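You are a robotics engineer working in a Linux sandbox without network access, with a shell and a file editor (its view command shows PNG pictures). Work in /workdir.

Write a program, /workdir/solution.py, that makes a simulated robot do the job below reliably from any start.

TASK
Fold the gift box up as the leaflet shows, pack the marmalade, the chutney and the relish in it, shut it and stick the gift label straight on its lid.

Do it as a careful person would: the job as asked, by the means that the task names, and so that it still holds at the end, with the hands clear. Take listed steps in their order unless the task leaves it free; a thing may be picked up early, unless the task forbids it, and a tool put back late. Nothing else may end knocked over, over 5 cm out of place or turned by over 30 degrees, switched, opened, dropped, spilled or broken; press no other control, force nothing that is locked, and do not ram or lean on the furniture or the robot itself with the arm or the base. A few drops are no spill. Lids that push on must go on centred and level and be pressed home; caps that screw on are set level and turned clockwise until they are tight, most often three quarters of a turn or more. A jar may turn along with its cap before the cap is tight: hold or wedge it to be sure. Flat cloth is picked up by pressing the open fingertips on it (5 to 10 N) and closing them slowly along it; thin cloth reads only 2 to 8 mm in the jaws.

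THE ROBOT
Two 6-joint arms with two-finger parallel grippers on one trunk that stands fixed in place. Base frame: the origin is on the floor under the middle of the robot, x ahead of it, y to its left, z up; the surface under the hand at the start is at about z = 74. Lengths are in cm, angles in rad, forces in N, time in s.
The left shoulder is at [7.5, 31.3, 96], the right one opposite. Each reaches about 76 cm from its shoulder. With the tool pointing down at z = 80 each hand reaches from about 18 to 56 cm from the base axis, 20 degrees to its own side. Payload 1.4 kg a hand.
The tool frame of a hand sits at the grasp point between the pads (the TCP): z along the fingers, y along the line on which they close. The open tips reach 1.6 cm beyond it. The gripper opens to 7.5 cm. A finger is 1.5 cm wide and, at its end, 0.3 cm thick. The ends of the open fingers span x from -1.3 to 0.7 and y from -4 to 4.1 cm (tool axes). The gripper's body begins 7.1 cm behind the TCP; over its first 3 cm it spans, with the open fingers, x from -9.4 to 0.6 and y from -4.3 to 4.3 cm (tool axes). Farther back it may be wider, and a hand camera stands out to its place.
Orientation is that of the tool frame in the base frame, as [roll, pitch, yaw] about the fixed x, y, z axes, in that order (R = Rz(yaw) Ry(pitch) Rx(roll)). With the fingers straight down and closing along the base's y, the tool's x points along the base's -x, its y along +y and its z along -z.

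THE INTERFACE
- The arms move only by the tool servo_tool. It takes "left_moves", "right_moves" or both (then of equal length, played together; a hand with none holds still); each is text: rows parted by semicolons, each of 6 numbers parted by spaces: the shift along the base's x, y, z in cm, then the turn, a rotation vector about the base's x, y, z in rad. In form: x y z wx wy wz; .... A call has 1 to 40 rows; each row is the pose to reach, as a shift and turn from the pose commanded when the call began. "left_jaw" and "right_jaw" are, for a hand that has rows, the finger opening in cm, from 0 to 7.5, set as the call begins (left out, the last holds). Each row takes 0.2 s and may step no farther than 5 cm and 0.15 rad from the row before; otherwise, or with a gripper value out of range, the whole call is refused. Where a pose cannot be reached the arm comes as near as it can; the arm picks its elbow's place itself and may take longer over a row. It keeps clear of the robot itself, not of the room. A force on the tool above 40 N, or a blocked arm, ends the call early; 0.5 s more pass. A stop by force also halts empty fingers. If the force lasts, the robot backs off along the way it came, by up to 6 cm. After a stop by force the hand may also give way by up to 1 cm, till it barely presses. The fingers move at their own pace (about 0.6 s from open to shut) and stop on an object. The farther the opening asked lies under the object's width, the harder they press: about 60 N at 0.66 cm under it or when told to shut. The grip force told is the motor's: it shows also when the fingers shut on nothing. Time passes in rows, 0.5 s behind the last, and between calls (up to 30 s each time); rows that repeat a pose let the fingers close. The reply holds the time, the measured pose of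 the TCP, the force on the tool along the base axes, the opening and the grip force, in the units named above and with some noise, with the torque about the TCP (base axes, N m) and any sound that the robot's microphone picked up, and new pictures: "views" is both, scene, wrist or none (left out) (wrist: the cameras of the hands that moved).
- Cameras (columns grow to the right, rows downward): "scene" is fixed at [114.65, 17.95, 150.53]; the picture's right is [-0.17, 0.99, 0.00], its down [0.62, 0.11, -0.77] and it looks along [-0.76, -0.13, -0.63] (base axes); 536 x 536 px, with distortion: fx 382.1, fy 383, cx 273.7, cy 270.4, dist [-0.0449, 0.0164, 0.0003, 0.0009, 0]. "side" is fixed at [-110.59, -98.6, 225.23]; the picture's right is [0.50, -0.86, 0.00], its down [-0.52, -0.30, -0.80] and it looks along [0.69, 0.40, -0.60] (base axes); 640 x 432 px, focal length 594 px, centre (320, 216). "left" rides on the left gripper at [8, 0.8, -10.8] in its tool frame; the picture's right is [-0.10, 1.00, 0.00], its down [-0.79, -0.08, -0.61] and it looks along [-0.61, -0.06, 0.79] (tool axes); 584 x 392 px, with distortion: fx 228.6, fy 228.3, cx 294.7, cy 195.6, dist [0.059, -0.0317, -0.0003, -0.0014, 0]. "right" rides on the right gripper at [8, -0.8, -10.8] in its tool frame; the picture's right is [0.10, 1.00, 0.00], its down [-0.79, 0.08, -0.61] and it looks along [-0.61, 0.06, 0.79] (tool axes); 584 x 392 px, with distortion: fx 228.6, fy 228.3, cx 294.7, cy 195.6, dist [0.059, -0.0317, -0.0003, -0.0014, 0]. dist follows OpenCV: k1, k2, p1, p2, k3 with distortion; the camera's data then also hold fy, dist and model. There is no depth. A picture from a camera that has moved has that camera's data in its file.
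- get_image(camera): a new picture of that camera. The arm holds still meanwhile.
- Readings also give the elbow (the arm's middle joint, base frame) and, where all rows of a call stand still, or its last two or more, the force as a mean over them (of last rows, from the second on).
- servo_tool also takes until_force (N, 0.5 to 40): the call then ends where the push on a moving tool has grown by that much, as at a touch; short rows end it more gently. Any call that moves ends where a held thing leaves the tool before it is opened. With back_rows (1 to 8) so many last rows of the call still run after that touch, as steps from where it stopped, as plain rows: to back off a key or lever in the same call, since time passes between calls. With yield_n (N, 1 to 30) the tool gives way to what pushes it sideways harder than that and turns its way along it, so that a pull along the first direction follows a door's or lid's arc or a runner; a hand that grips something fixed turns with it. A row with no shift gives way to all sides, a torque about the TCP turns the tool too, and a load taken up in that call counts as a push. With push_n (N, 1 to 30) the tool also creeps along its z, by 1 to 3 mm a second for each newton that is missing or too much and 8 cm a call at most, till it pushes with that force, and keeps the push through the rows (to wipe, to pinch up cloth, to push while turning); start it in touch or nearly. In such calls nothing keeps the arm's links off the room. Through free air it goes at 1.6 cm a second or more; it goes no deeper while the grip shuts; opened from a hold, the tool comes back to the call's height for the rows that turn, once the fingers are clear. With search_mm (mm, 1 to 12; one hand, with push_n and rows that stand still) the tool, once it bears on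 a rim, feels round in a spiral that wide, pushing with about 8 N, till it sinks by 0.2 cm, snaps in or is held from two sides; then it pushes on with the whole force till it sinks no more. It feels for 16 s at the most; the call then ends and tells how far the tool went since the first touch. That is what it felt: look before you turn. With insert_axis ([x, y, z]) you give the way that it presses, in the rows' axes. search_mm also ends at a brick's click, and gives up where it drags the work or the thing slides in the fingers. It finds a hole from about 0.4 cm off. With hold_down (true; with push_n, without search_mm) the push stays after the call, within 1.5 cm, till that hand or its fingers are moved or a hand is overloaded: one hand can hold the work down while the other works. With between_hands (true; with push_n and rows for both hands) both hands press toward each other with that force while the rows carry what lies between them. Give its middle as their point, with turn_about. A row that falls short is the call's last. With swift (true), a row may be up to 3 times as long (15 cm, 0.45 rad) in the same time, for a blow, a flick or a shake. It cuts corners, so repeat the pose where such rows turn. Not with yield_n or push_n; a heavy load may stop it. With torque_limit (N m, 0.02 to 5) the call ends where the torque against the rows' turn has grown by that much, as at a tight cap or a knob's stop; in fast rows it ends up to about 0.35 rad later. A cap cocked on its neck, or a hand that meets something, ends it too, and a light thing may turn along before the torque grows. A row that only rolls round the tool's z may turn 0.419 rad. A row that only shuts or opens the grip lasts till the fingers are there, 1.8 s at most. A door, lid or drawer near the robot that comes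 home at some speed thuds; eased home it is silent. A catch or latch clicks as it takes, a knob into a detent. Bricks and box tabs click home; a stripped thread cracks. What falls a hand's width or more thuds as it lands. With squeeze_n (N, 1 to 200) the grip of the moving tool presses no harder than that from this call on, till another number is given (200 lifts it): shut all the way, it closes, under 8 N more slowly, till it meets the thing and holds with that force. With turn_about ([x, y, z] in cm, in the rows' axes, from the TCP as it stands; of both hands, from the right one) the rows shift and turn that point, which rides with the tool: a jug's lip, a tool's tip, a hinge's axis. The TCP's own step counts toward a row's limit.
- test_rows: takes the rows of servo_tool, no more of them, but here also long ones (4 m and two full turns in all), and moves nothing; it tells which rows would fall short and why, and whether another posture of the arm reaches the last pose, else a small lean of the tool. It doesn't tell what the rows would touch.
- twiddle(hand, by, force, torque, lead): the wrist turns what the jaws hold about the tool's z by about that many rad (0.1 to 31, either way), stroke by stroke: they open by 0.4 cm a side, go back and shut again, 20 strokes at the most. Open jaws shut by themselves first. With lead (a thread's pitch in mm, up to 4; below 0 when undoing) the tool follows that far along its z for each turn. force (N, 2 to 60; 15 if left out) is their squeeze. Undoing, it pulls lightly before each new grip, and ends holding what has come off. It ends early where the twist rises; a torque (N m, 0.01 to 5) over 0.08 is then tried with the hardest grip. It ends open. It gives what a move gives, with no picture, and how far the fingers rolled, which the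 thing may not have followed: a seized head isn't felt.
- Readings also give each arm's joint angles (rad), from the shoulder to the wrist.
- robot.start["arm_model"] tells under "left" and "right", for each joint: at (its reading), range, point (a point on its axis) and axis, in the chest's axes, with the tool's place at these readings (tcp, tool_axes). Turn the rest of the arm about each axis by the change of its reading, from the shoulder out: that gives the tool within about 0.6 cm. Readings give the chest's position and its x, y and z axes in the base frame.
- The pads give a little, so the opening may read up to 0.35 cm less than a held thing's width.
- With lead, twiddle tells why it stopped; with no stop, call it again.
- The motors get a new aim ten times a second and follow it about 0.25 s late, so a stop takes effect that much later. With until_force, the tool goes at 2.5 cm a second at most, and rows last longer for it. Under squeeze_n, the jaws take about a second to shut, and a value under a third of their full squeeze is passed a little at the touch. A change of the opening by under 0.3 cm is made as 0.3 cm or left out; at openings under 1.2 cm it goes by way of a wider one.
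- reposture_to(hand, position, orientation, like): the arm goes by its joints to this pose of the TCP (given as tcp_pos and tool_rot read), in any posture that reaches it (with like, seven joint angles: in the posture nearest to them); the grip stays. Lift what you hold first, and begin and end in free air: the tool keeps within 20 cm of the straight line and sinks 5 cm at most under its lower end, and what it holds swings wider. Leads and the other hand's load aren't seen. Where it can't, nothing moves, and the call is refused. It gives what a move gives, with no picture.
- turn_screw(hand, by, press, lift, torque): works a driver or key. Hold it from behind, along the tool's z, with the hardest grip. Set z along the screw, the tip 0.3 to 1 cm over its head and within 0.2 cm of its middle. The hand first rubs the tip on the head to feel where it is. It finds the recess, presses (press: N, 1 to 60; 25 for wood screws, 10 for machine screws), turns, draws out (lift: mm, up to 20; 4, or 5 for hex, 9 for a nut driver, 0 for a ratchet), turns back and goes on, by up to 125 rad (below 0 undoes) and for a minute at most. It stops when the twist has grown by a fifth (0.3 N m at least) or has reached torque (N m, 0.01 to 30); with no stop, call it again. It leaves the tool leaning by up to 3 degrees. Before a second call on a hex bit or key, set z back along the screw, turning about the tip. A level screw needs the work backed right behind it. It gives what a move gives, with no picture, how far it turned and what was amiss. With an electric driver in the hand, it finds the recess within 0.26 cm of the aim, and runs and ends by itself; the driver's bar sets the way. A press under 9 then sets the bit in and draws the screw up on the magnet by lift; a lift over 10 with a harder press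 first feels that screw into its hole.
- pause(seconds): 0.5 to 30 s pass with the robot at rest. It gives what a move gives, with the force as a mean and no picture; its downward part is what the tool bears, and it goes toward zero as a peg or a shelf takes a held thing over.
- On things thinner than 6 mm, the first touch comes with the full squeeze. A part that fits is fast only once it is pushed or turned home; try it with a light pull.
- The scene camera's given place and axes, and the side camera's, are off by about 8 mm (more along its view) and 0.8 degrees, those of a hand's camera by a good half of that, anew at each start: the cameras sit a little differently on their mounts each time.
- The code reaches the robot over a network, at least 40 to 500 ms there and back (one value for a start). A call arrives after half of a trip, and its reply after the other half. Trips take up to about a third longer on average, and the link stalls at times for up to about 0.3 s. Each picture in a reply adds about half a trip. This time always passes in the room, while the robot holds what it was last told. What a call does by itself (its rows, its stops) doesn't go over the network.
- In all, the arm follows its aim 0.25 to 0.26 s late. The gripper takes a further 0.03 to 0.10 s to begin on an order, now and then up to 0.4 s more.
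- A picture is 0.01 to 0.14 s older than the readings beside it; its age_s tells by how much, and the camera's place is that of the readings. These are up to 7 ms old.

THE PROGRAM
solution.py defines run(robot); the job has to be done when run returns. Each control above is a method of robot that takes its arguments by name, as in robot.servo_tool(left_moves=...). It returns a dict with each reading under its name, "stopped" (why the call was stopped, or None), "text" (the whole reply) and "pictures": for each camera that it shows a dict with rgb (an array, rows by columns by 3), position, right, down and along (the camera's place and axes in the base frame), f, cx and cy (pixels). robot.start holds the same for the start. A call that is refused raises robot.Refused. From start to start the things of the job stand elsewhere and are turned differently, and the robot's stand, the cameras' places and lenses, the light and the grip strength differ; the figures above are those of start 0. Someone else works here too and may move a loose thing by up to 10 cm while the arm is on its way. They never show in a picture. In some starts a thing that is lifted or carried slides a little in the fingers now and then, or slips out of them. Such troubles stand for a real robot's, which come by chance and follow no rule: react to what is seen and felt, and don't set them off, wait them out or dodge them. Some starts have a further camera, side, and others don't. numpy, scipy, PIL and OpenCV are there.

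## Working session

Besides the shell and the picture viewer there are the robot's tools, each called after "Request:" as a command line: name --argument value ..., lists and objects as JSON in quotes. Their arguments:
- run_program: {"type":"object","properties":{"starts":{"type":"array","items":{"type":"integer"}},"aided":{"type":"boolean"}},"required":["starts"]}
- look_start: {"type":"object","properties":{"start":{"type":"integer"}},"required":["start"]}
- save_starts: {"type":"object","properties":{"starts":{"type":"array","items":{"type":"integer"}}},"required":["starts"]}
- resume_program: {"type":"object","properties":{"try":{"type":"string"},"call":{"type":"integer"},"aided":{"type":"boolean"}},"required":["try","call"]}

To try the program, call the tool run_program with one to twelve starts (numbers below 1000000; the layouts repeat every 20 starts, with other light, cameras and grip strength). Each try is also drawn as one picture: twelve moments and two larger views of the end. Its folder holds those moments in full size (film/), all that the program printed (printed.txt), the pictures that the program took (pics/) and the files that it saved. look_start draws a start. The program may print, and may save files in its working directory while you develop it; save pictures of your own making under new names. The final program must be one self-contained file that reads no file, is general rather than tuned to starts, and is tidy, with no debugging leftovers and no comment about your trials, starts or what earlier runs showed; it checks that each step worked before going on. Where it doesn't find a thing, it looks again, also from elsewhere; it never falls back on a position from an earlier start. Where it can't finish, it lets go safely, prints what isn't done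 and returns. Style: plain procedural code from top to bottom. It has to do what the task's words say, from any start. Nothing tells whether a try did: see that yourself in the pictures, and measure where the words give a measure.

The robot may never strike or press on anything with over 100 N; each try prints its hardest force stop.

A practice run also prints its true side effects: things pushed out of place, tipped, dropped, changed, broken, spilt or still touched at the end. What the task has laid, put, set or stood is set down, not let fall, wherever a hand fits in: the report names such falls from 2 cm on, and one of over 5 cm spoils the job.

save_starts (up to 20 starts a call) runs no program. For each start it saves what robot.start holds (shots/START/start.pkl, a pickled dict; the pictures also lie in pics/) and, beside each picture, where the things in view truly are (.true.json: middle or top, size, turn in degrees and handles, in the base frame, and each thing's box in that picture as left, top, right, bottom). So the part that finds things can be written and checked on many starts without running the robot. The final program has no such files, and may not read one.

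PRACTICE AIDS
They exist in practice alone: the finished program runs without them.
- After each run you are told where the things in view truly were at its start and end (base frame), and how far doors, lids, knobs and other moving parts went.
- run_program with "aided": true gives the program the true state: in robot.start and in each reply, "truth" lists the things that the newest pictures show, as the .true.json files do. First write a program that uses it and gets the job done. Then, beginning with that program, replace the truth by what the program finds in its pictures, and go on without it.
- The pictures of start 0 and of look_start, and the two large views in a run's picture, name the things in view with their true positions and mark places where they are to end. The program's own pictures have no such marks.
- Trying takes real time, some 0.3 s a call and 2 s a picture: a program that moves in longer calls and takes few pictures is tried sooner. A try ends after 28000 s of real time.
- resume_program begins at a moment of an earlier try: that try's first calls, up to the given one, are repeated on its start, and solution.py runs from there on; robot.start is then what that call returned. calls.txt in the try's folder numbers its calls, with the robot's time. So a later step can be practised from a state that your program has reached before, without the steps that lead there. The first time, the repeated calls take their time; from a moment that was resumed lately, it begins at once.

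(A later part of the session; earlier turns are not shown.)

```bash
cd /workdir && cat src/c_ctl.py src/d_cam.py
```

```text
# ---------------------------------------------------------------- moving the soft arms

FLEX = np.array([0, 0.03, 0.01, 0.19, 0.26, 0]) * DEG  # bend that the motors don't read, per N m
PLAY = np.array([0.17, 0.03, 0.03, 0.11, 0.15, 0]) * DEG  # and play that they don't read
DRAG = np.array([0.35, 1.15, 1.05, 0.85, 0.95, 0.87]) * DEG  # how far friction keeps each joint behind its aim


def motor_angles(hand):
    return np.delete(np.array(S['reply'][hand + '_joint angles']), 2)


def unread(hand, q):
    torques = gravity(hand, q)
    return S[hand]['offset'] + FLEX * torques + PLAY * np.r_[-S[hand]['swung'], np.tanh(20 * torques[1:])]


def true_angles(hand):
    q = motor_angles(hand)
    return q + unread(hand, q)


def where(hand):
    return fk(hand, true_angles(hand)) if S['robot'] else S[hand]['goal'].pose


def as_read(hand, q):
    return inv(S[hand]['base']) @ fk(hand, q)


def opening(hand):
    return S['reply'][hand + '_finger_gap'] if S['robot'] else S[hand]['goal'].jaw


def check(condition, complaint):
    """In a rehearsal, all goes as planned."""
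    if S['robot'] and not condition:
        raise Trouble(complaint)


def set_goal(hand, step):
    S[hand].update(goal=step, body=bodies(hand, step))


def anchor(hand):
    """Gives the arm its present pose as an absolute aim, so that later rows start from a known pose."""
    q = np.clip(motor_angles(hand), Q_LOW + 0.02, Q_HIGH - 0.02)
    T = as_read(hand, q)
    with suppress(S['robot'].Refused):
        S['reply'] = S['robot'].reposture_to(hand=hand, position=T[:3, 3].tolist(), like=np.insert(q, 2, 0).tolist(),
                                             orientation=Rotation.from_matrix(T[:3, :3]).as_euler('xyz').tolist())
    S[hand].update(aim=T, want=q, way=np.zeros(6))
    set_goal(hand, S[hand]['goal']._replace(pose=where(hand), force=ZERO))


def begin(robot):
    start = robot.start
    cameras = {name: camera_pose(picture) for name, picture in start['pictures'].items()}
    S.update(robot=robot, reply=start, cameras=cameras, caution=0, retry=0, tries=Counter(), views=[], blocks={}, table=rectangle(0, 99, 99), folds=dict.fromkeys(PANELS, 0), worn=dict.fromkeys(PANELS, 0), most=dict.fromkeys(PANELS, 0))
    for hand in SIDE:
        T = pose(Rotation.from_euler('xyz', start[hand + '_tool_rot']).as_matrix(), start[hand + '_tcp_pos'])
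        S[hand] = dict(offset=np.zeros(6), base=np.eye(4), stand=np.eye(4), swung=0, mount=inv(T) @ cameras.pop(hand), drag=DRAG, bias=np.zeros(6),
                       goal=Step(T, opening(hand)), holding=False, laden=False, clicked=False, load=LOAD[0, :3])
        anchor(hand)


def between(A, B, t):
    return placed(rotvec(t * logrot(B[:3, :3] @ A[:3, :3].T)) @ A[:3, :3], (1 - t) * apply(A, TIP) + t * apply(B, TIP), TIP)


def apart(A, B):
    return max(np.linalg.norm(apply(A, p) - apply(B, p)) for p in (TIP, ZERO)), np.linalg.norm(logrot(B[:3, :3] @ A[:3, :3].T))


def aim_for(hand, T, force, point):
    """The pose to command so that the tool truly comes to T against the joints' friction and pushes with force."""
    arm = S[hand]
    q = ik(hand, T)[0]
    q = q - unread(hand, q) + give(hand, q, force, point)
    change = (q - arm['want']) / (0.15 * DEG)
    arm.update(way=np.clip(arm['way'] + change, -1, 1), swung=np.clip(arm['swung'] + 0.3 * change[0], -1, 1), want=q)
    drag = arm['drag'] * [1, 0.28 + 0.1 * abs(gravity(hand, q)[1]), 1, 1, 1, 1]
    return as_read(hand, np.clip(q + arm['way'] * drag + arm['bias'], Q_LOW + 0.005, Q_HIGH - 0.005))


def rows_to(aims):
    """The aims of each hand, with as many aims between them as the limits on a row ask for."""
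    rows = {hand: [S[hand]['aim']] for hand in aims}
    for together in zip(*aims.values()):
        count = max(int(max(length / 4.6, angle / 0.145)) + 1 for length, angle in (apart(rows[hand][-1], T) for hand, T in zip(aims, together)))
        for hand, T in zip(aims, together):
            rows[hand] += [between(rows[hand][-1], T, (k + 1) / count) for k in range(count)]
    return {hand: poses[1:] for hand, poses in rows.items()}


def send(aims, **options):
    """Plays lists of aims, one list for each hand. Card that only brushes past both fingers can stop a call, which is then taken up again."""
    actor = S[next(iter(aims))]
    while S['robot'] and all(aims.values()):
        rows = rows_to(aims)
        for hand in rows:
            start, part = S[hand]['aim'], rows[hand][:40]
            options[hand + '_moves'] = '; '.join(' '.join('%.5f' % v for v in np.r_[T[:3, 3] - start[:3, 3], logrot(T[:3, :3] @ start[:3, :3].T)]) for T in part)
            S[hand]['aim'] = part[-1]
        reply = S['reply'] = S['robot'].servo_tool(**options)
        stop, done = reply['stopped'], 40
        actor['clicked'] |= 'click' in reply['text']
        if any(float(cm) + 8 * float(rad) > 1.5 for cm, rad in re.findall(r'short by ([\d.]+) cm and ([\d.]+) rad', reply['text'])):
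            stop = 'out of reach'
        if stop:
            rows = {hand: rows.get(hand, [S[hand]['aim']] * max(map(len, rows.values()))) for hand in SIDE}
            goals = {hand: S[hand]['goal'] for hand in SIDE}
            for hand in SIDE:
                anchor(hand)
            lost = re.search(r'(\d*) \((\w+) hand\): the held thing left', stop)
            if not lost or S[lost[2]]['laden']:
                raise Trouble('a move ended early: ' + stop)
            done = int(lost[1] or len(part)) - 1
            for hand in SIDE:
                set_goal(hand, goals[hand])
        aims = {hand: poses[done:] for hand, poses in rows.items()}


def move(ways, pace=1.0, spin=0.035, rest=1, **options):
    """Takes hands through lists of steps, at pace cm and spin rad a row; the jaws go to the last step's opening at once. A hand that holds the box pushes back."""
    if not S['robot']:
        for hand, steps in ways.items():
            set_goal(hand, steps[-1])
        return
    for hand, steps in list(ways.items()):
        holder = S[other(hand)]
        if holder['holding'] and not holder['goal'].jaw and any(np.any(step.force) for step in steps + [S[hand]['goal']]):
            ways.setdefault(other(hand), [holder['goal']._replace(force=np.r_[-step.force[:2], holder['goal'].force[2]]) for step in steps])
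    aims = {hand: [] for hand in ways}
    for hand in ways:
        S[hand]['want'] = motor_angles(hand)
        if ways[hand][-1].jaw != S[hand]['goal'].jaw:
            options[hand + '_jaw'] = float(np.clip(ways[hand][-1].jaw, 0, 7.5))
    for together in zip(*ways.values()):
        legs = [(hand, S[hand]['goal'], step) for hand, step in zip(ways, together)]
        count = max(int(max(*np.divide(apart(a.pose, b.pose), [pace, spin]), np.linalg.norm(b.force - a.force) / 3) - 1e-6) + 1 for _, a, b in legs)
        for hand, a, b in legs:
            aims[hand] += [aim_for(hand, between(a.pose, b.pose, t), a.force + t * (b.force - a.force), b.point) for t in np.arange(1, count + 1) / count]
            set_goal(hand, b)
    send({hand: rows + rows[-1:] * rest for hand, rows in aims.items()}, **options)


def play(hand, steps, **options):
    """Takes a hand through steps, with a call for each opening of the jaws."""
    for _, part in groupby(steps, lambda step: step.jaw):
        move({hand: list(part)}, **options)


def set_jaw(hand, jaw, rows=3, **options):
    """Moves the fingers alone."""
    set_goal(hand, S[hand]['goal']._replace(jaw=jaw))
    send({hand: [S[hand]['aim']] * rows}, **{hand + '_jaw': float(np.clip(jaw, 0, 7.5))}, **options)


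def let_go(hand):
    """Takes a hand off the card that it presses or grips."""
    arm, goal = S[hand], S[hand]['goal']
    arm['holding'] = False
    if (goal.touch or np.any(goal.force)) and not arm['laden']:
        jaw = max(goal.jaw, 3.5 * bool(goal.touch))
        if jaw > goal.jaw or np.any(goal.force):
            move({hand: [Step(goal.pose, jaw)]}, rest=0, squeeze_n=200)
        ends = np.array([shift(far * unit(up * EZ - goal.pose[:3, 2])) @ goal.pose for far in (4, 8) for up in (0, 0.5, 3)])
        room = slack(hand, Step(np.r_[ends, [goal.pose]], jaw))
        if min(room[-1], slack(hand, Step(goal.pose))) < 0.2:
            move({hand: [Step(ends[np.argmax(np.minimum(room[:-1], 0.2))], jaw)]}, rest=0)
        set_goal(hand, Step(*arm['goal'][:2]))


def route(hand, step):
    """Joint angles, one set for each row, that take a hand through free air to a step."""
    way = [true_angles(hand)]
    way += find_way(hand, way[0], ik(hand, step.pose)[0], step.jaw)
    rows = [way[:1]]
    for a, b in zip(way, way[1:]):
        poses = fk(hand, np.linspace(a, b, 13))
        paces = np.interp(apply(poses, TIP)[1:, 2] - TABLE, [1.5, 5], [1.5, 4])
        spent = np.cumsum([0] + [max(np.divide(apart(*pair), [pace, 0.135])) + 1e-6 for pace, *pair in zip(paces, poses, poses[1:])])
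        rows += [a + np.outer(np.interp(np.linspace(0, spent[-1], int(spent[-1]) + 2)[1:], spent, np.linspace(0, 1, 13)), b - a), [b]]
    return np.concatenate(rows)


def stagger(routes, jaws):
    """Routes of one length, in which the second hand sets out as early as it safely may."""
    (first, these), (second, those) = routes.items()
    gaps = np.array([arms_gap(body(second, those, jaws[second]), middles) for middles in body(first, these, jaws[first])])
    for wait in range(len(these)):
        times = np.arange(max(len(these), wait + len(those)))
        i, j = np.minimum(times, len(these) - 1), np.clip(times - wait, 0, len(those) - 1)
        if (gaps[i, j] > 6)[(i < len(these) - 1) & (j > 0)].all():
            return {first: these[i], second: those[j]}


def hindered(hand, steps):
    return min(arms_slack(bodies(hand, step), S[other(hand)]['body']) for step in steps) < 1.5


def busy(hand):
    return S[hand]['laden'] or bool(S[hand]['goal'].touch) or np.any(S[hand]['goal'].force)


def travel(plans):
    """Takes hands through free air to the first of their steps, and an idle hand out of the way of those steps."""
    hands = sorted(plans, key=lambda hand: hindered(hand, plans[hand][:1]))
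    for hand in hands:
        let_go(hand)
        S[hand]['base'] = S[hand]['stand']
    if not busy(other(hands[0])) and hindered(hands[0], plans[hands[0]][:1 if hands[1:] else None]):
        park(other(hands[0]))
    starts, jaws, routes = {hand: Step(where(hand), S[hand]['goal'].jaw) for hand in hands}, {hand: plans[hand][0].jaw for hand in hands}, {}
    for hand in hands:
        routes[hand] = S['robot'] and route(hand, plans[hand][0])
        set_goal(hand, Step(*plans[hand][0][:2]))
    if S['robot']:
        for hand in hands:
            set_goal(hand, starts[hand])
        rows = stagger(routes, jaws) if hands[1:] else routes
        move({hand: [Step(T, jaws[hand]) for T in fk(hand, rows[hand][1:])] for hand in hands}, pace=4.5, spin=0.145, rest=0, squeeze_n=200)
        for hand in hands:
            learn_friction(hand, routes[hand][-1] - routes[hand][-5:][0])


def carry(hand, steps, load):
    """Travels with a thing in the fingers; load is its middle in the tool's frame."""
    S[hand]['load'] = load
    try:
        travel({hand: [step._replace(jaw=0) for step in steps]})
    finally:
        S[hand]['load'] = LOAD[0, :3]


def learn_friction(hand, moved):
    """Adapts the model of the joints' friction to where a free move has ended."""
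    arm = S[hand]
    miss = np.clip(arm['want'] - motor_angles(hand), -0.8 * DEG, 0.8 * DEG) * (arm['way'] * moved > 2 * DEG)
    arm['drag'] = np.clip(arm['drag'] + 0.15 * miss * arm['way'], 0.5 * DRAG, 1.7 * DRAG)
    arm['bias'] = np.clip(arm['bias'] + 0.15 * miss, -0.5 * DEG, 0.5 * DEG)


def parked(hand):
    return Step(pose(DOWN, [30, 38 * SIDE[hand], 98]), S[hand]['goal'].jaw)


def park(hand):
    travel({hand: [parked(hand)]})


def lag(hand):
    goal = S[hand]['goal']
    return apply(goal.pose, goal.point) - apply(where(hand), goal.point)


def follow(hand, steps, **options):
    """Takes a hand through steps one by one, pushing the harder the more it has fallen behind."""
    extra = ZERO
    for step in steps:
        move({hand: [step._replace(force=step.force + extra)]}, rest=0, **options)
        extra = 0.9 * extra + 1.6 * lag(hand)
        extra = extra / max(1, np.linalg.norm(extra) / 6)

# ---------------------------------------------------------------- cameras

View = namedtuple('View', 'rgb pose lens dist name clear')  # clear is 0 where the robot may be in the picture, else 1
PLATFORM = np.array(balls(range(-5, 16, 4), range(-42, 43, 3), [83.5], 3.6, 0) + balls([0], [0], range(88, 170, 4), 5, 0))[:, :4]


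def camera_pose(picture):
    return pose(np.array([picture['right'], picture['down'], picture['along']]).T, picture['position'])


def view_of(name, picture):
    """A picture with the best known pose of its camera."""
    lens = np.array([[picture['f'], 0, picture['cx']], [0, picture.get('fy', picture['f']), picture['cy']], [0, 0, 1]])
    T = where(name) @ S[name]['mount'] if name in SIDE else S['cameras'][name]
    view = View(np.asarray(picture['rgb']), T, lens, np.array(picture.get('dist', np.zeros(5)), float), name, np.ones(np.shape(picture['rgb'])[:2], np.float32))
    parts = [PLATFORM]
    for hand in SIDE:
        q = true_angles(hand)
        parts += [np.c_[body(hand, q, opening(hand)), RADII + 0.25], np.linspace([6, 30 * SIDE[hand], 92, 7], [*links(hand, q)[2][:3, 3], 6], 8)]
    parts = np.concatenate(parts)
    for pixel, (x, y, depth), radius in zip(project(view, parts[:, :3]), apply(inv(T), parts[:, :3]), parts[:, 3]):
        if depth > 1.5 * radius:
            size = picture['f'] * radius / depth * np.array([np.linalg.norm([x, y, depth]) / depth, 1]) + 2
            cv2.ellipse(view.clear, pixel.round().astype(int).tolist(), size.astype(int).tolist(), np.arctan2(y, x) / DEG, 0, 360, 0, -1)
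    return view


def look(name):
    return view_of(name, S['robot'].get_image(camera=name)['pictures'][name])


def project(view, points):
    x, y, z = np.moveaxis(apply(inv(view.pose), points), -1, 0)
    x, y = x / np.maximum(z, 0.01), y / np.maximum(z, 0.01)
    k1, k2, p1, p2, k3 = view.dist
    r2 = np.minimum(x * x + y * y, 2.6)
    scale = 1 + k1 * r2 + k2 * r2 ** 2 + k3 * r2 ** 3
    bent = np.stack([x * scale + 2 * p1 * x * y + p2 * (r2 + 2 * x * x), y * scale + p1 * (r2 + 2 * y * y) + 2 * p2 * x * y], -1)
    return np.where((x * x + y * y < 9)[..., None], bent * np.diag(view.lens)[:2] + view.lens[:2, 2], -999)


def rays(view, pixels):
    straight = cv2.undistortPoints(np.reshape(pixels, (-1, 1, 2)).astype(float), view.lens, view.dist)[:, 0]
    return np.c_[straight, np.ones(len(straight))] @ view.pose[:3, :3].T


def on_level(view, pixels, z):
    way = rays(view, pixels)
    return view.pose[:3, 3] + way * (z - view.pose[2, 3]) / way[:, 2:]


def in_picture(view, pixels, border=3):
    return ((pixels > border) & (pixels < np.array(view.rgb.shape[1::-1]) - border)).all(-1)


def sample(image, pixels):
    """An image's values at an array of places, rows by columns by 2."""
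    return cv2.remap(image, (pixels - 0.5).astype(np.float32), None, cv2.INTER_LINEAR, borderMode=cv2.BORDER_REPLICATE)
```

```bash
cd /workdir && cat src/h_pack.py src/i_shut.py src/j_label.py
```

```text
# ---------------------------------------------------------------- packing

IN_JAR = np.array([-0.2, 0, 0.5])


def jar_plan(hand, top, wide, rise):
    """Steps that reach down over a jar."""
    leans = [lean for lean in (0, 15, 25, 35, 45) for _ in range(36)]
    axes = [turn(EZ, 10 * k * DEG) @ turn(EY, -lean * DEG) @ DOWN for k, lean in enumerate(leans)]
    plans = [[Step(placed(R, top + height * EZ, IN_JAR), wide) for height in (rise, 0.5, -1.5)] for R in axes]
    rolls = ik(hand, np.array([where(hand)] + [steps[0].pose for steps in plans]))[0][:, 5]
    return best_plans(hand, plans, 0.002 * np.array(leans) + 0.02 * abs(rolls[1:] - rolls[0]), 'move a jar')[0][0]


def seek_jar(hand, name):
    """Looks anew for a jar and for the things about it."""
    top, views = S['blocks'][name].pose[:3, 3], []
    for away, spread in [([-2, 0, 24], 16), ([-8, 8 * SIDE[hand], 36], 30)]:
        views.append(look_at(hand, top, away))
        tray, fit = find_tray(views)
        if fit > 0.35:
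            note_tray(tray)
        found = {jar: find_jar(views, jar, top[:2], spread) for jar in JARS if not packed(jar) or jar == name}
        for jar, (seen, fit) in found.items():
            if fit > 0.4:
                note_jar(jar, seen[:2, 3])
        if found[name][1] > 0.4:
            return
    raise Trouble('the %s is not to be found' % name)


def reach_for_jar(hand, name):
    """Takes the open hand over a jar, wherever that now stands, and gives the steps down to it."""
    for _ in range(3):
        block = S['blocks'].pop(name)
        try:
            steps = jar_plan(hand, block.pose[:3, 3], 7.5, 4)
        finally:
            S['blocks'][name] = block
        travel({hand: steps})
        if not S['robot']:
            return steps
        seen, fit = find_jar([look(hand)], name, block.pose[:2, 3], 3)
        off = (seen - block.pose)[:3, 3] * [1, 1, 0]; log('jar', off, fit, seen[:2, 3] - TRUTH[name]['centre'][:2] if name in TRUTH else '')
        if fit > 0.35 and np.linalg.norm(off) < 1.2:
            return [step._replace(pose=shift(off) @ step.pose) for step in steps]
        seek_jar(hand, name)
    raise Trouble('the %s does not stay in its place' % name)


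def holds_jar(hand):
    return abs(opening(hand) - 2 * JAR_RADIUS + 0.2) < 0.4


def set_jar_down(hand, steps):
    move({hand: [step._replace(jaw=0) for step in steps[1:]] + [Step(steps[-1].pose, 0, -2.5 * EZ)]}, pace=0.7); probe(hand, 'put')
    S[hand]['laden'] = False
    check(holds_jar(hand), 'the jar has slipped from the hand')
    move({hand: [Step(steps[-1].pose)]}, rest=0)
    set_jaw(hand, steps[-1].jaw, 1)
    move({hand: steps[1::-1]}, rest=0)


def pack_jar(hand, name, spot):
    """Takes a jar and stands it on a spot of the box's floor; if it can't get there, it is put back."""
    take = reach_for_jar(hand, name)
    S['blocks'][name] = jar_block(ZERO)
    try:
        move({hand: take[1:]})
        set_jaw(hand, 0, 1, squeeze_n=200); probe(hand, 'jar')
        check(holds_jar(hand), 'the %s is not in the hand' % name)
        S[hand]['laden'] = True
        move({hand: [Step(shift(6 * EZ) @ take[-1].pose)]}, rest=0)
        for _ in range(3):
            put = jar_plan(hand, apply(S['box'], [*spot, CARD + JAR_HEIGHT]), 5.2, 7)
            carry(hand, put, ZERO)
            if box_unmoved([hand]):
                break
            survey([other(hand)])
        set_jar_down(hand, put)
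    finally:
        if S[hand]['laden'] and holds_jar(hand):
            carry(hand, take, ZERO)
            set_jar_down(hand, take)
        note_jar(name, apply(where(hand), IN_JAR)[:2])


# ---------------------------------------------------------------- shutting the lid

ON_LID = ('lid', 'tuck', 'left wing', 'right wing')
HALF_SHUT, TUCKED = 45, 74


def round_flap(name, stance, tilt, radius, jaw, end):
    """Steps in which one finger takes a flap of the lid round its crease, till the flap and the lid lie between the fingers."""
    place, lean, flip = stance
    frame, rest, nail = crease(name), S['folds'][name], NAIL + flip * (jaw / 2 + 0.15) * EY

    def step(angle, gap=0, out=0):
        force = frame[:3, :3] @ folded(angle) @ EZ * resistance(name, angle) / radius
        return Step(placed(across(frame, tilt, lean, flip), apply(frame, folded(angle) @ [radius + out, place, -0.4 - gap]), nail), jaw, force, nail, {name: angle}, () if gap else ON_LID)
    return [step(rest, 2.5, 3), step(rest, 2)] + [step(angle) for angle in np.linspace(rest, end, 8)]


def lid_grip(name, stance, tilt, depth, jaw, angle):
    """The step in which the fingers reach over a flap's crease."""
    place, lean, flip = stance
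    frame = crease(name)
    return Step(placed(across(frame, tilt, lean, flip), apply(frame, folded(tilt) @ [0, place, -depth]), TIP), jaw, ZERO, TIP, {name: angle}, ON_LID)


def with_lid(step, angle, **folds):
    """A step as it is when the hand has gone along with the lid."""
    folds = {**step.folds, **folds, 'lid': angle}
    return step._replace(pose=panel_frames(folds)['lid'] @ inv(panel_frames()['lid']) @ step.pose, folds=folds)


def against_grip(hand, steps, **options):
    """Takes a hand through steps while the other one, which grips the lid, takes up its push."""
    grip = S[other(hand)]['goal']
    move({hand: steps, other(hand): [grip._replace(force=-step.force, point=apply(inv(grip.pose) @ step.pose, step.point)) for step in steps]}, **options)


def wing_stances(hand):
    return [(-SIDE[hand] * place, SIDE[hand] * lean, flip) for place in (6.2, 7.2) for lean in range(-56, 57, 8) for flip in (1, -1)]


def wing_plan(hand, rest):
    """Steps to reach past a flat wing and set the lid upright, to fold the wing onto the lid, and to let go of it once the lid is half shut."""
    name, flat = hand + ' wing', {side + ' wing': 175 for side in SIDE}

    def plan(stance):
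        grip, clamp = partial(lid_grip, name, stance, -90), lid_grip(name, stance, -90, 2.5, 0, 175)
        behind = shift(with_lid(clamp, rest).pose[:3, 3] - clamp.pose[:3, 3])
        reach = [step._replace(pose=behind @ step.pose, folds={'lid': rest}) for step in (grip(-7, 5.5, 0), grip(1.3, 5.5, 0))]
        return (reach + [grip(1.3, 5.5, 0)] + round_flap(name, stance, -90, 4, 6.5, 128) + [clamp]
                + [with_lid(step, HALF_SHUT, **flat) for step in (clamp, grip(2, 3.5, 175), grip(-3, 3.5, 175))])
    choices = wing_stances(hand)
    steps = best_plans(hand, [plan(stance) for stance in choices], [0.004 * abs(stance[1]) for stance in choices], 'fold its wing')[0][0]
    return steps[:3], steps[3:-3], steps[-2:]


def fold_wings(hand):
    """Folds the wings flat onto the lid and lowers them into the box. The other hand keeps hold of the lid; its steps to let go are given."""
    helper, rest = other(hand), S['folds']['lid']
    S['folds']['lid'] = 0
    reach, fold, leave = (dict(zip((hand, helper), parts)) for parts in zip(wing_plan(hand, rest), wing_plan(helper, 0)))
    S['folds']['lid'] = rest
    approach({hand: reach[hand]})
    move({hand: reach[hand][1:]})
    set_jaw(hand, 0, 1, squeeze_n=40); probe(hand, 'lid')
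    check(opening(hand) > 0.08, 'the lid is not in the hand')
    S['folds']['lid'] = 0
    for side in (helper, hand):
        if side == hand:
            set_jaw(hand, reach[hand][0].jaw, 1)
            move({hand: [reach[hand][0]._replace(pose=reach[hand][2].pose @ inv(reach[hand][1].pose) @ reach[hand][0].pose)]}, rest=0)
        travel({side: fold[side]})
        against_grip(side, fold[side][1:-1], pace=0.5)
        against_grip(side, [fold[side][-1]._replace(jaw=6.5)], rest=0)
        set_jaw(side, 0, 1, squeeze_n=25); probe(side, 'clamp')
        S['folds'][side + ' wing'] = 175
    move({side: [with_lid(fold[side][-1], angle) for angle in np.linspace(S['folds']['lid'], HALF_SHUT, 6)] for side in SIDE})
    S['folds']['lid'] = HALF_SHUT
    move({hand: leave[hand]}, pace=0.5, rest=0, squeeze_n=200)
    S['folds'][hand + ' wing'] = 95
    return leave[helper]


def take_lid(hand):
    """Grips the half-shut lid from the side, pressing its wing flat, and gives the steps to let go."""
    name = hand + ' wing'

    def plan(stance):
        grips = [lid_grip(name, stance, -90, *part) for part in [(-3, 3.5, 95), (2, 3.5, 175), (2.5, 0, 175)]]
        return grips + [with_lid(step, HALF_SHUT) for step in grips[::-1]]
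    choices = wing_stances(hand)
    steps = best_plans(hand, [plan(stance) for stance in choices], [0.004 * abs(stance[1]) for stance in choices], 'take the lid')[0][0]
    approach({hand: steps})
    move({hand: steps[1:2]}, pace=0.6)
    set_jaw(hand, 0, 1, squeeze_n=25); probe(hand, 'clamp')
    check(opening(hand) > 0.08, 'the lid is not in the hand')
    move({hand: steps[2:4]})
    S['folds'].update(steps[3].folds)
    return steps[4:]


def shut_lid(hand):
    leave = take_lid(other(hand)) if S['folds']['lid'] > 30 and min(S['folds'][side + ' wing'] for side in SIDE) > 70 else fold_wings(hand)
    survey([hand])
    check(min(S['folds'][side + ' wing'] for side in SIDE) > 70, 'a wing is not in the box')
    tuck_in(hand, leave)


def tuck_in(hand, leave):
    """Pinches the lid and its flap together, and so leads the flap in behind the front wall."""
    helper = other(hand)

    def plan(stance):
        grip, wings = partial(lid_grip, 'tuck', stance, -118), {side + ' wing': 90 for side in SIDE}
        return (round_flap('tuck', stance, -118, 3.8, 5.4, 118) + [with_lid(grip(3.3, 3.3, 128), angle, **wings) for angle in np.linspace(S['folds']['lid'], TUCKED, 4)]
                + [with_lid(grip(depth, 4.5, 102), TUCKED, **wings) for depth in (2, -2.5)])
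    choices = stances((-5, -2.5, 0, 2.5, 5))
    plans = [plan(stance) for stance in choices]
    room = np.array([min(arms_slack(bodies(hand, step), S[helper]['body']) for step in steps[:11:2]) for steps in plans])
    steps = best_plans(hand, plans, 3 * tightness(room / 3) + [0.005 * abs(lean) + 0.02 * abs(place) for place, lean, _ in choices], 'fold the flap')[0][0]
    travel({hand: steps})
    against_grip(hand, steps[1:10], pace=0.5); show(hand)
    follow(hand, steps[10:11] * 2); show(hand)
    move({helper: leave}, pace=0.5, rest=0, squeeze_n=200); show(hand)
    follow(hand, steps[10:14], pace=0.5); show(hand)
    move({hand: steps[14:]}, pace=0.5)
    S['folds'].update(steps[-1].folds)


# ---------------------------------------------------------------- the label

LABEL_SEAT = np.array([0.15, -2.2, 6.62])
PEEL_EDGE = pose(turn(EZ, np.pi), [-1.5, 0, 0])


def label_grip(label, stance, jaw, out=0, up=0, back=0):
    """The step in which the fingers reach over the near end of a label."""
    tilt, lean, flip = stance
    frame = label @ PEEL_EDGE
    tip = apply(frame, [out, 0, up] + (1.1 + back) * folded(tilt) @ EZ)
    return Step(placed(across(frame, tilt, lean, flip), tip, pad_end(lean, flip, 0)), jaw, touch=('lid',))


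def seek_label(hand):
    for away in ([-2, 0, 18], [-4, 0, 32], [-2, 0, 18]):
        label = S['blocks']['feeder'].pose
        views = [look_at(hand, label[:3, 3], away)]
        label, fit = find_label(views, label); log('label', fit)
        if fit > 0.4:
            return note_label(label)
        label, fit = find_feeder(views)
        if fit > 0.5:
            note_label(label)
    raise Trouble('the label is not to be found')


def take_label(hand):
    if S['robot']:
        seek_label(hand)

    def plan(stance):
        grip = partial(label_grip, S['blocks']['feeder'].pose, stance)
        return [grip(3.5, back=4), grip(3.5), grip(0, -0.5, 3), grip(0, -1.5, 8)]
    choices = [(tilt, lean, flip) for tilt in (-45, -53, -60, -68) for lean in (-20, -10, 0, 10, 20) for flip in (1, -1)]
    plans = [plan(stance) for stance in choices]
    steps = best_plans(hand, plans, [0.01 * tilt + 0.012 * abs(lean) for tilt, lean, _ in choices], 'take the label')[0][0]
    S['nip'] = next(stance for stance, plan in zip(choices, plans) if plan is steps)[1:]
    travel({hand: steps})
    move({hand: steps[1:2]}, pace=0.6); probe(hand, 'at')
    set_jaw(hand, 0, 1, squeeze_n=200); probe(hand, 'shut')
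    S[hand]['laden'] = True
    move({hand: steps[2:]}, pace=0.5)


def label_in_hand(hand):
    """How the label lies against where it is meant to in the fingers, as the other hand's camera sees it."""
    meant = where(hand) @ inv(label_grip(np.eye(4), (-90, *S['nip']), 0).pose)
    for aside in (6, 14) if S['robot'] else ():
        S['tag'] = ('hover', meant); view = look_at(other(hand), meant[:3, 3], [0, -aside * SIDE[hand], 20]); S['tag'] = None
        off, fit = find_label([view._replace(pose=inv(meant) @ view.pose)], np.eye(4)); log('hover', off[:2, 3], heading(off) / DEG, fit)
        if fit > 0.35:
            return off
    check(False, 'the label is not in the hand')
    return np.eye(4)


def laying_plan(hand, off):
    """Steps that set the label's far end on the lid, lay it down and let go of it."""
    def plan(tilt):
        grip, slopes = partial(label_grip, S['box'] @ shift(LABEL_SEAT) @ inv(off), (tilt, *S['nip'])), np.array([1, 1, 0.5, 0]) * (90 + tilt) * DEG
        return [grip(0, 5.75 * (np.cos(a) - 1), 5.75 * np.sin(a) + up) for a, up in zip(slopes, (3, 0, 0, 0))] + [grip(1, up=0.3), grip(1, up=0.3, out=4)]
    tilts = range(-80, -44, 7)
    return best_plans(hand, [plan(tilt) for tilt in tilts], [0.01 * tilt for tilt in tilts], 'lay the label')[0][0]


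def stick_label(hand):
    helper = other(hand)
    above = Step(shift(2 * EZ) @ laying_plan(hand, np.eye(4))[0].pose)
    carry(hand, [above], 6 * EZ); label_now('above')
    off = label_in_hand(hand)
    if not box_unmoved([helper]):
        survey([helper])
    steps = laying_plan(hand, off)
    holds, spare = presses(helper, [LABEL_SEAT[:2] + [0.8, 0]], [], 8, LABEL_SEAT[2])
    room = np.min([arms_slack(bodies(helper, holds), bodies(hand, step)) for step in steps[3:]], 0)
    T = holds.pose[np.argmin(tightness(spare) + 3 * tightness(room / 3) + 0.7 * holds.pose[:, 2, 2])]
    move({hand: steps[:4]}, pace=0.4); label_now('laid')
    travel({helper: [Step(shift(2 * EZ) @ T)]})
    move({helper: [Step(T), Step(T, force=holds.force)]}, pace=0.5)
    S[hand]['laden'] = False
    move({hand: steps[4:]}, pace=0.4)
    park(hand)
    dabs = [Step(shift(1.8 * EZ) @ T)]
    for x, y in [(2.8, -1.7), (2.8, 1.7), (0, 1.7), (0, -1.7), (-2.8, -1.7), (-2.8, 1.7)]:
        at = shift(S['box'][:3, :3] @ [x - 0.8, y, 0]) @ T
        dabs += [Step(shift(1.8 * EZ) @ at), Step(at)] + [Step(at, force=holds.force)] * 2 + [Step(at), Step(shift(1.8 * EZ) @ at)]
    move({helper: dabs}); label_now('done')
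    S['stuck'] = True


def labelled():
    label, fit = find_label([view for view in S['views'] if view.name in SIDE], S['box'] @ shift(LABEL_SEAT))
    log('labelled', fit, inbox(label[:3, 3]), heading(inv(S['box']) @ label) / DEG)
    return fit > 0.4
```

```bash
cd /workdir && cat src/k_job.py src/z_dbg.py; cat mk go dr; cat dev/f1.py
```

```text
# ---------------------------------------------------------------- finding room for each job

# What a hand does, with which further arguments, and where the box (x, y, degrees) stands well for the left hand to do it, and what that hand had best be able to do there next.
Job = namedtuple('Job', 'do hand args home then', defaults=(park,))
PLACES = np.mgrid[24:51:2, -24:25:3, -48:49:8].reshape(3, -1).T


def either(do, home, *args):
    return [Job(do, hand, args, home) for hand in SIDE]


def rehearse(caution, *actions):
    """Tells whether there is room for some actions, by going through them in thought."""
    real = dict(S)
    S.update(deepcopy({key: real[key] for key in ('left', 'right', 'folds', 'worn', 'blocks')}), robot=None, caution=caution)
    try:
        for action in actions:
            action()
        return True
    except Trouble as trouble:
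        real['why'] = str(trouble)
        return False
    finally:
        S.clear()
        S.update(real)


def actions(job):
    S['retry'] = S['tries'][job[:3]]
    return partial(job.do, job.hand, *job.args), survey, partial(job.then, job.hand)


def box_room(poses, changes=None):
    """How far the card is from the things about it, for a stack of poses of the box."""
    rims = [apply(frame, np.c_[corners, 0 * corners[:, 0]]) for name, frame in panel_frames({**(changes or {}), 'box': np.eye(4)}).items() for corners in [edge_samples(PANELS[name].corners, 2.5, 0, 0)[0]]]
    points = apply(poses, np.concatenate(rims))
    return np.min([block_distance(block, points).min(-1) for name, block in [*S['blocks'].items(), (None, TRUNK[0])] if name not in JARS or not packed(name)], 0)


def relocate(hand, target):
    if locked(hand) and S['folds']['lid'] < 20:
        carry_box(hand, target)
    else:
        slide_box(target)


def find_place(jobs, room, caution, count):
    """A way to move the box to where one of the jobs can be done; so many of the places with that much room are gone through."""
    here = np.array([*S['box'][:2, 3], heading(S['box']) / DEG])
    places, least = PLACES, min(room / 1.5, box_room(S['box'][None])[0] - 0.2)
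    for part in (1, 0.5, 0.25, 0.75, 0.1):
        x, y, yaw = (here + part * (places - here)).T
        places = places[box_room(pose(turn(EZ, yaw * DEG), np.c_[x, y, 0 * x + TABLE])) > (room if part == 1 else least)]

    def distance(place):
        return np.linalg.norm((places - place) * [1.2, 0.5, 0.25], axis=1)
    hands = sorted(SIDE, key=locked, reverse=True)[:max(1, sum(map(locked, SIDE)))]
    costs = np.array([distance(np.multiply(job.home, [1, SIDE[job.hand], SIDE[job.hand]])) + 0.4 * distance(here) for job in jobs])
    for n in range(min(count, costs.size)):
        row, column = np.unravel_index(costs.argmin(), costs.shape)
        job, target = jobs[row], on_table(*places[column] * [1, 1, DEG])
        costs[row] += 20 * np.exp(-distance(places[column]) / 2)
        if rehearse(caution, partial(note_box, target), survey, *actions(job)):
            for hand in hands:
                if rehearse(0, partial(relocate, hand, target)):
                    note('move %s c%.1f n%d' % (places[column], caution, n))
                    return partial(relocate, hand, target)


def next_action(ranks):
    """One of the jobs, or else a move of the box to where one can be done; a later rank of jobs is a last resort."""
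    for jobs in filter(None, ranks):
        for job in sorted(jobs, key=lambda job: S['tries'][job[:3]] // 3):
            if rehearse(0, *actions(job)):
                note('%s %s %s' % (job.do.__name__, job.hand[0], short(job.args[0]) if job.args else ''))
                return job[:3], actions(job)[0]
        log('no room:', S['why'])
        if action := find_place(jobs, 1.5, 0.8, 20) or find_place(jobs, 1.2, 0.1, 50) or find_place(jobs, 0.5, 0, 100):
            return jobs[0][:2], action
    raise Trouble('there is no room on the table to go on')


def work(ranks):
    """Takes one step toward getting a job done, and looks at the outcome."""
    key, action = next_action(ranks)
    S['tries'][key] += 1
    check(S['tries'][key] < 10, 'a step has failed again and again')
    try:
        action()
    except Trouble as trouble:
        note('TROUBLE %s' % trouble)
        for hand in SIDE:
            S[hand]['laden'] = False
    survey()


# ---------------------------------------------------------------- the job

def tried(do):
    return any(key[0] == do and len(key) > 2 for key in S['tries'])


def wall_jobs():
    folds, jobs = S['folds'], []
    if folds['front'] < 9 + 7 * tried(sweep_over):
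        jobs += either(pinch_up, (41, 2, 5), 'front', (-6, -3, 3, 6))
    elif S['most']['front'] < 62:
        jobs += either(sweep_over, (42, 0, -5), 'front', (-6, -3, 3, 6), 148)
    if folds['back'] < 15 and folds['tuck'] < 10 + 6 * tried(raise_back):
        jobs += either(pinch_up, (33, 0, 30), 'tuck', (-5.5, -3, 0, 3, 5.5))
    elif folds['back'] < 15:
        jobs += either(raise_back, (33, 0, 30))
    elif S['most']['back'] < 52:
        jobs += either(push_back_wall, (38, 0, 15))
    return jobs


def ear_jobs():
    ears = [(hand, hand + ear) for hand in SIDE if not locked(hand) for ear in (' front ear', ' back ear')]
    return [Job(fold_ear, hand, (name,), (40, 0, 0)) for hand, name in ears if S['most'][name] < 72 or S['folds'][name] < 62]


def side_jobs():
    """A side is raised only if there is a place where it can be closed, for it is in the way of closing the other one."""
    sides = [hand for hand in SIDE if not locked(hand)]
    closing = {hand: Job(close_side, hand, (), (39, -6, 4) if len(sides) == 2 else (42, -4, -3)) for hand in sides}
    raising = [Job(raise_side, hand, (), (41, -8, -3)) for hand in sides if S['folds'][hand + ' outer'] <= 24]
    yield [closing[hand] for hand in sides if S['folds'][hand + ' outer'] > 24]
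    yield [job._replace(then=close_side) for job in raising]
    yield [job for job in raising if rehearse(0, partial(note_fold, job.hand + ' outer', 82), partial(next_action, [[closing[job.hand]]]))]


def fold_box():
    while jobs := [Job(pinch_up, hand, (hand + ' inner', (-1, 0, 1)), (34, 0, 0)) for hand in SIDE if roll(hand) < 9 and S['folds']['back'] + S['folds']['front'] < 20]:
        work([jobs])
    while not all(map(locked, SIDE)):
        if jobs := wall_jobs() or ear_jobs():
            work([jobs])
        else:
            work(side_jobs())


def pack_jars():
    for name, spot in zip(JARS, [(1, -5.1), (-0.4, 0), (1, 5.1)]):
        while not packed(name):
            work([either(pack_jar, (38, 3, 0), name, spot)])


def press_lid(hand):
    start, forth, _ = push_plan(hand, 'lid', 91, lambda _: ((21.5, 0), {}), False)
    approach({hand: [start] + forth})
    move({hand: forth + [forth[-1]._replace(force=-8 * EZ)]}, pace=0.5); show(hand)
    S['folds'].update({'lid': 91, 'tuck': 90})


def shut_box():
    while S['folds']['lid'] < 87:
        work([either(press_lid, (38, 0, 0)) if S['folds']['lid'] + S['folds']['tuck'] > 160 else either(shut_lid, (37, 0, 0))])


def move_label(hand):
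    take_label(hand)
    stick_label(hand)


def label_box():
    while not (labelled() if S['robot'] else S.get('stuck')):
        work([either(move_label, (40, 0, -20))])


def main():
    for step in (fold_box, pack_jars, shut_box, label_box):
        step()


import pickle, os, time
np.set_printoptions(precision=2, suppress=True, linewidth=200)
TRUTH = {}; CALLS = [0]; REAL = {}; OFF = []; NOTES = []
LONG = {'front wall': 'front', 'back wall': 'back', 'tuck flap': 'tuck', 'lid': 'lid'}
for _s in SIDE: LONG.update({_s + ' front ear': _s + ' front ear', _s + ' back ear': _s + ' back ear', _s + ' outer wall': _s + ' outer', _s + ' wall top': _s + ' top', _s + ' inner wall': _s + ' inner', _s + ' lid wing': _s + ' wing'})
def short(n): return n if ' ' not in n else ''.join(w[0] for w in n.split())
def log(*a):
    if S['robot'] and not OFF: print(CALLS[0], *a, file=open('log.txt', 'a'))
    elif S.get('verbose'): print(*a)
def note(t):
    NOTES.append(t); log('##' if t[0] == ' ' or not S['robot'] else '## %.0fs' % S['reply']['time_s'], t)
class Spy:
    def __init__(self, robot): self.r = robot; self.start = robot.start; self.Refused = robot.Refused
    def __getattr__(self, k):
        def f(**kw):
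            t0 = time.time(); r = getattr(self.r, k)(**kw); CALLS[0] += 1; REAL.setdefault(kw.get('camera', k), []).append(time.time() - t0)
            for t in r.get('truth', []) if r.get('pictures') else []: TRUTH[t['name']] = dict(t, call=CALLS[0])
            for l in r['text'].split('\n'):
                if any(w in l for w in ('out of reach', 'sound', 'heard', 'click', 'thud')) and 'can: row 1 (' not in l: log('!!', l[:170])
            if r.get('stopped') and 'held thing' not in r['stopped']: log('!! stopped', r['stopped'][8:75], *[np.array(r[h + '_joint angles']) for h in SIDE if h in r['stopped']])
            return r
        return f
def save_state(name):
    pickle.dump(({k: v for k, v in S.items() if k not in ('robot', 'reply', 'left', 'right', 'blocks', 'tries', 'views')}, {h: dict(S[h], goal=tuple(S[h]['goal'])) for h in SIDE}, {k: tuple(b) for k, b in S['blocks'].items()}, CALLS[0]), open(name + '.pkl', 'wb'))
def load_state(robot, path):
    a, arms, blocks, CALLS[0] = pickle.load(open('/workdir/runs/' + path + '.pkl', 'rb'))
    if '/c' in path: CALLS[0] = int(path.split('/c')[1])
    S.update(a, tries=Counter(), views=[], robot=None); S['blocks'] = {k: Block(*b) for k, b in blocks.items()}
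    for h in SIDE: S[h] = dict({'clicked': S['folds'][h + ' outer'] > 75}, **arms[h]); set_goal(h, Step(*arms[h]['goal']))
    if robot: S.update(robot=Spy(robot), reply=robot.start)
def true_folds(since, T=TRUTH): return {LONG[n[9:]]: t['now'] for n, t in T.items() if 'now' in t and t['call'] > since}
def true_box(T=TRUTH):
    b = T['gift box']; yaw = (b['yaw'] + 90) * DEG
    d = [(np.arctan2(t['axis'][1], t['axis'][0]) - yaw + np.pi / 4) % (np.pi / 2) - np.pi / 4 for n, t in T.items() if 'wall' in n and t['call'] == b['call']]
    return on_table(*b['centre'][:2], yaw + np.mean(d + [0]))
def state_text(box, folds, was_box, was):
    d = inv(was_box) @ box
    return '%.0f %.0f %.0f (%.1f %.1f %.0f) ' % (*box[:2, 3], heading(box) / DEG, *d[:2, 3], heading(d) / DEG) + ' '.join('%s=%.0f(%.0f)' % (short(n), a, was[n]) for n, a in sorted(folds.items()) if abs(a - was[n]) > 3.5)
def tracked(state, fit):
    folds = dict(zip(NAMES[1:], state[3:])); T = on_table(*state[:3] * [1, 1, DEG]); text = ''
    if 'gift box' in TRUTH:
        got = true_folds(CALLS[0] - 3); d = inv(true_box()) @ T
        for sd in SIDE:
            if sd + ' top' in got and sd + ' inner' in got and abs(got[sd + ' top'] - folds[sd + ' top']) < 25: got[sd + ' inner'] += got.pop(sd + ' top') - folds[sd + ' top']
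        text = ' '.join('%s=%.0f' % (short(n), a) for n, a in got.items() if abs(a - folds[n]) > 5) + (' tilt %s' % TRUTH['gift box']['tilt'] if TRUTH['gift box']['tilt'] > 1 else '')
        if np.abs(d[:2, 3]).max() > .3 or abs(heading(d)) > DEG: text += ' off %.1f %.1f %.1f' % (*d[:2, 3], heading(d) / DEG)
    note('  > q%.2f ' % fit + state_text(T, folds, S['box'], S['folds']) + (' TRUE ' + text if text else ''))
    if S['reply']['time_s'] > LIMIT: raise KeyboardInterrupt
_survey = survey
def survey(hands=tuple(SIDE)):
    _survey(hands)
    if S['robot'] and len(hands) == 2: save_state('c%d' % (CALLS[0] - 2 - len(S['cameras'])))
LIMIT = 1700


def inbox(p): return apply(inv(S['box']), p)
def descr(step):
    T = inv(S['box']) @ step.pose
    return '(%.1f %.1f %.1f z%+.0f%+.0f%+.0f x%+.0f%+.0f%+.0f)' % (*apply(T, TIP), *T[:3, 2] * 9, *T[:3, 0] * 9)
def say(tag, hand, spare, *steps): log(' ', tag, hand[0], '%.2f' % spare, *[descr(s) for s in steps])
def why(hand, step, alone=True):
    q, m = ik(hand, step.pose); a = body(hand, q, step.jaw); q2 = q + give(hand, q, step.force, step.point); b = body(hand, q2, step.jaw)
    o = {'limit%s' % q.round(1): (20 * (min(m, (q2 - Q_LOW).min(), (Q_HIGH - q2).min()) - .05) - S['caution'], 0), 'arms': (min(arms_gap(a, S[other(hand)]['body'][0]) - 1.5, arms_gap(b, S[other(hand)]['body'][1]) - 2.5), 0)}
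    def put(k, g): o[k] = (g.min(), g.argmin())
    put('table', a[:, 2] - TABLE + .6 * ON_FINGER - RADII - MARGINS)
    for k, bl in S['blocks'].items(): put(k, block_distance(bl, a) - RADII - MARGINS - S['caution'])
    for k, f in panel_frames(step.folds).items(): put(k, panel_distance(k, f, a) + 9 * (k in step.touch) * ON_FINGER - RADII - MARGINS)
    put('trunk', np.min([block_distance(bl, p) for bl in TRUNK for p in (a, b)], 0) - RADII - .8 - S['caution'])
    if alone: del o['arms']
    k = min(o, key=lambda k: o[k][0]); return '%s#%d %.2f' % (k, o[k][1], o[k][0])
def chosen(hand, plans, spares, costs, purpose):
    if not (S['robot'] and not OFF or S.get('verbose')): return
    steps, spare = plans[costs.argmin()], spares[:, costs.argmin()]
    say(purpose, hand, spare.min(), steps[1], steps[len(steps) // 2], steps[-3])
    if spare.min() < -0.4 and S.get('verbose'):
        full = np.array([[slack(hand, s, True) for s in p] for p in plans])
        for k in np.argsort(-full.min(1))[:2]: print('    step', full[k].argmin(), descr(plans[k][full[k].argmin()]), why(hand, plans[k][full[k].argmin()]))
    elif spare.min() < 0.1: log('  tight: step', spare.argmin(), 'of', len(steps), why(hand, steps[spare.argmin()]))
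def probe(hand, tag=''):
    if not S['robot']: return
    r = S['reply']; g = S[hand]['goal']
    log('   ', tag, 'at', inbox(apply(where(hand), g.point)), 'lag', S['box'][:3, :3].T @ lag(hand), 'rot', (S['box'][:3, :3].T @ logrot(g.pose[:3, :3] @ where(hand)[:3, :3].T) / DEG).round(0), 'F', (S['box'][:3, :3].T @ r[hand + '_wrist_force']).round(0), 'gap', opening(hand), r[hand + '_finger_force'])
def show(hand):
    if not S['robot']: return
    probe(hand); S['tag'] = 'show'; look('scene'); S['tag'] = None
    if TRUTH: log('     ', state_text(true_box(), true_folds(CALLS[0] - 1), S['box'], S['folds']), 'tilt', TRUTH['gift box']['tilt'])
def label_now(tag):
    if not S['robot']: return
    S['tag'] = 'show'; look('scene'); S['tag'] = None
    if TRUTH: t = TRUTH['gift label']; log(tag, CALLS[0] - t['call'], apply(inv(true_box()), t['centre']), t['yaw'] - TRUTH['gift box']['yaw'], t['tilt'], t['foot_top_z'])
_look = look
def look(name):
    v = _look(name); enc = lambda a: cv2.imencode('.png', a.astype(np.uint8), [cv2.IMWRITE_PNG_COMPRESSION, 1])[1]
    import sys
    pickle.dump(dict(view=(enc(v.rgb), v.pose, v.lens, v.dist, v.name, enc(v.clear)), call=CALLS[0], tag=S.get('tag') or sys._getframe(1).f_code.co_name, box=S['box'], folds=dict(S['folds']), q={h: true_angles(h) for h in SIDE}, gaps={h: opening(h) for h in SIDE},
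                     blocks={k: tuple(b) for k, b in S['blocks'].items()}, note=NOTES[-1:], truth={n: t for n, t in TRUTH.items() if t['call'] == CALLS[0]}), open('views.pkl', 'ab'))
    return v
def wrapped(job):
    t0 = time.time()
    try: job()
    except (Trouble, KeyboardInterrupt) as e: print('GAVE UP', e, [n for n in NOTES if n[0] != ' '][-2:])
    except Exception as e:
        import traceback; traceback.print_exc(file=open('log.txt', 'a')); print('CRASH', repr(e)[:100], traceback.extract_tb(e.__traceback__)[-1][1:3])
    print('real %.0f cpu %.0f jobs %d' % (time.time() - t0, time.process_time(), len([n for n in NOTES if n[0] != ' '])))
    log({k: (len(v), round(sum(v))) for k, v in REAL.items()})
def scratch(robot, job):
    begin(Spy(robot))
    for t in robot.start.get('truth', []): TRUTH[t['name']] = dict(t, call=0)
    wrapped(job)
def resume(robot, job):
    load_state(robot, FROM); wrapped(job)
#!/bin/bash
# ./mk dev/fX.py : from-scratch build
cd /workdir; (cat src/[a-y]_*.py src/z_dbg.py dev/h.py $1; echo "def run(robot): scratch(robot, job)") > solution.py; python3 -c "import solution"
#!/bin/bash
# ./go dev/fX.py 040_start9/c68 [off]
cd /workdir; (cat src/[a-y]_*.py src/z_dbg.py dev/h.py $1; echo "FROM = '$2'"; echo "def run(robot): resume(robot, job)") > solution.py; python3 -c "import solution"
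if [ -n "$3" ]; then python3 -c "
import solution as s
s.offline('$2'); s.save_state=lambda n:0
try: s.job()
except s.Trouble as e: print('TROUBLE',e)"; fi
#!/bin/bash
cd /workdir; export OMP_NUM_THREADS=1; timeout 570 python3 dev/dry.py $1 > /tmp/a 2>&1 & timeout 570 python3 dev/dry.py $2 > /tmp/b 2>&1; wait; cat /tmp/a /tmp/b | sed -E 's/ \[[-0-9 ]+\] /m/g; s/[pj]\.[lr];//g; s/_[a-z]*\././g; s/there is no room on the table to go on//; s/e\.([lr]);/\1;/g; s/shut.*//' | cut -c1-200
def job():
    find_things(calibrate()); log('box', state_text(S['box'], {}, true_box(), {}) if TRUTH else '')
    main()
```

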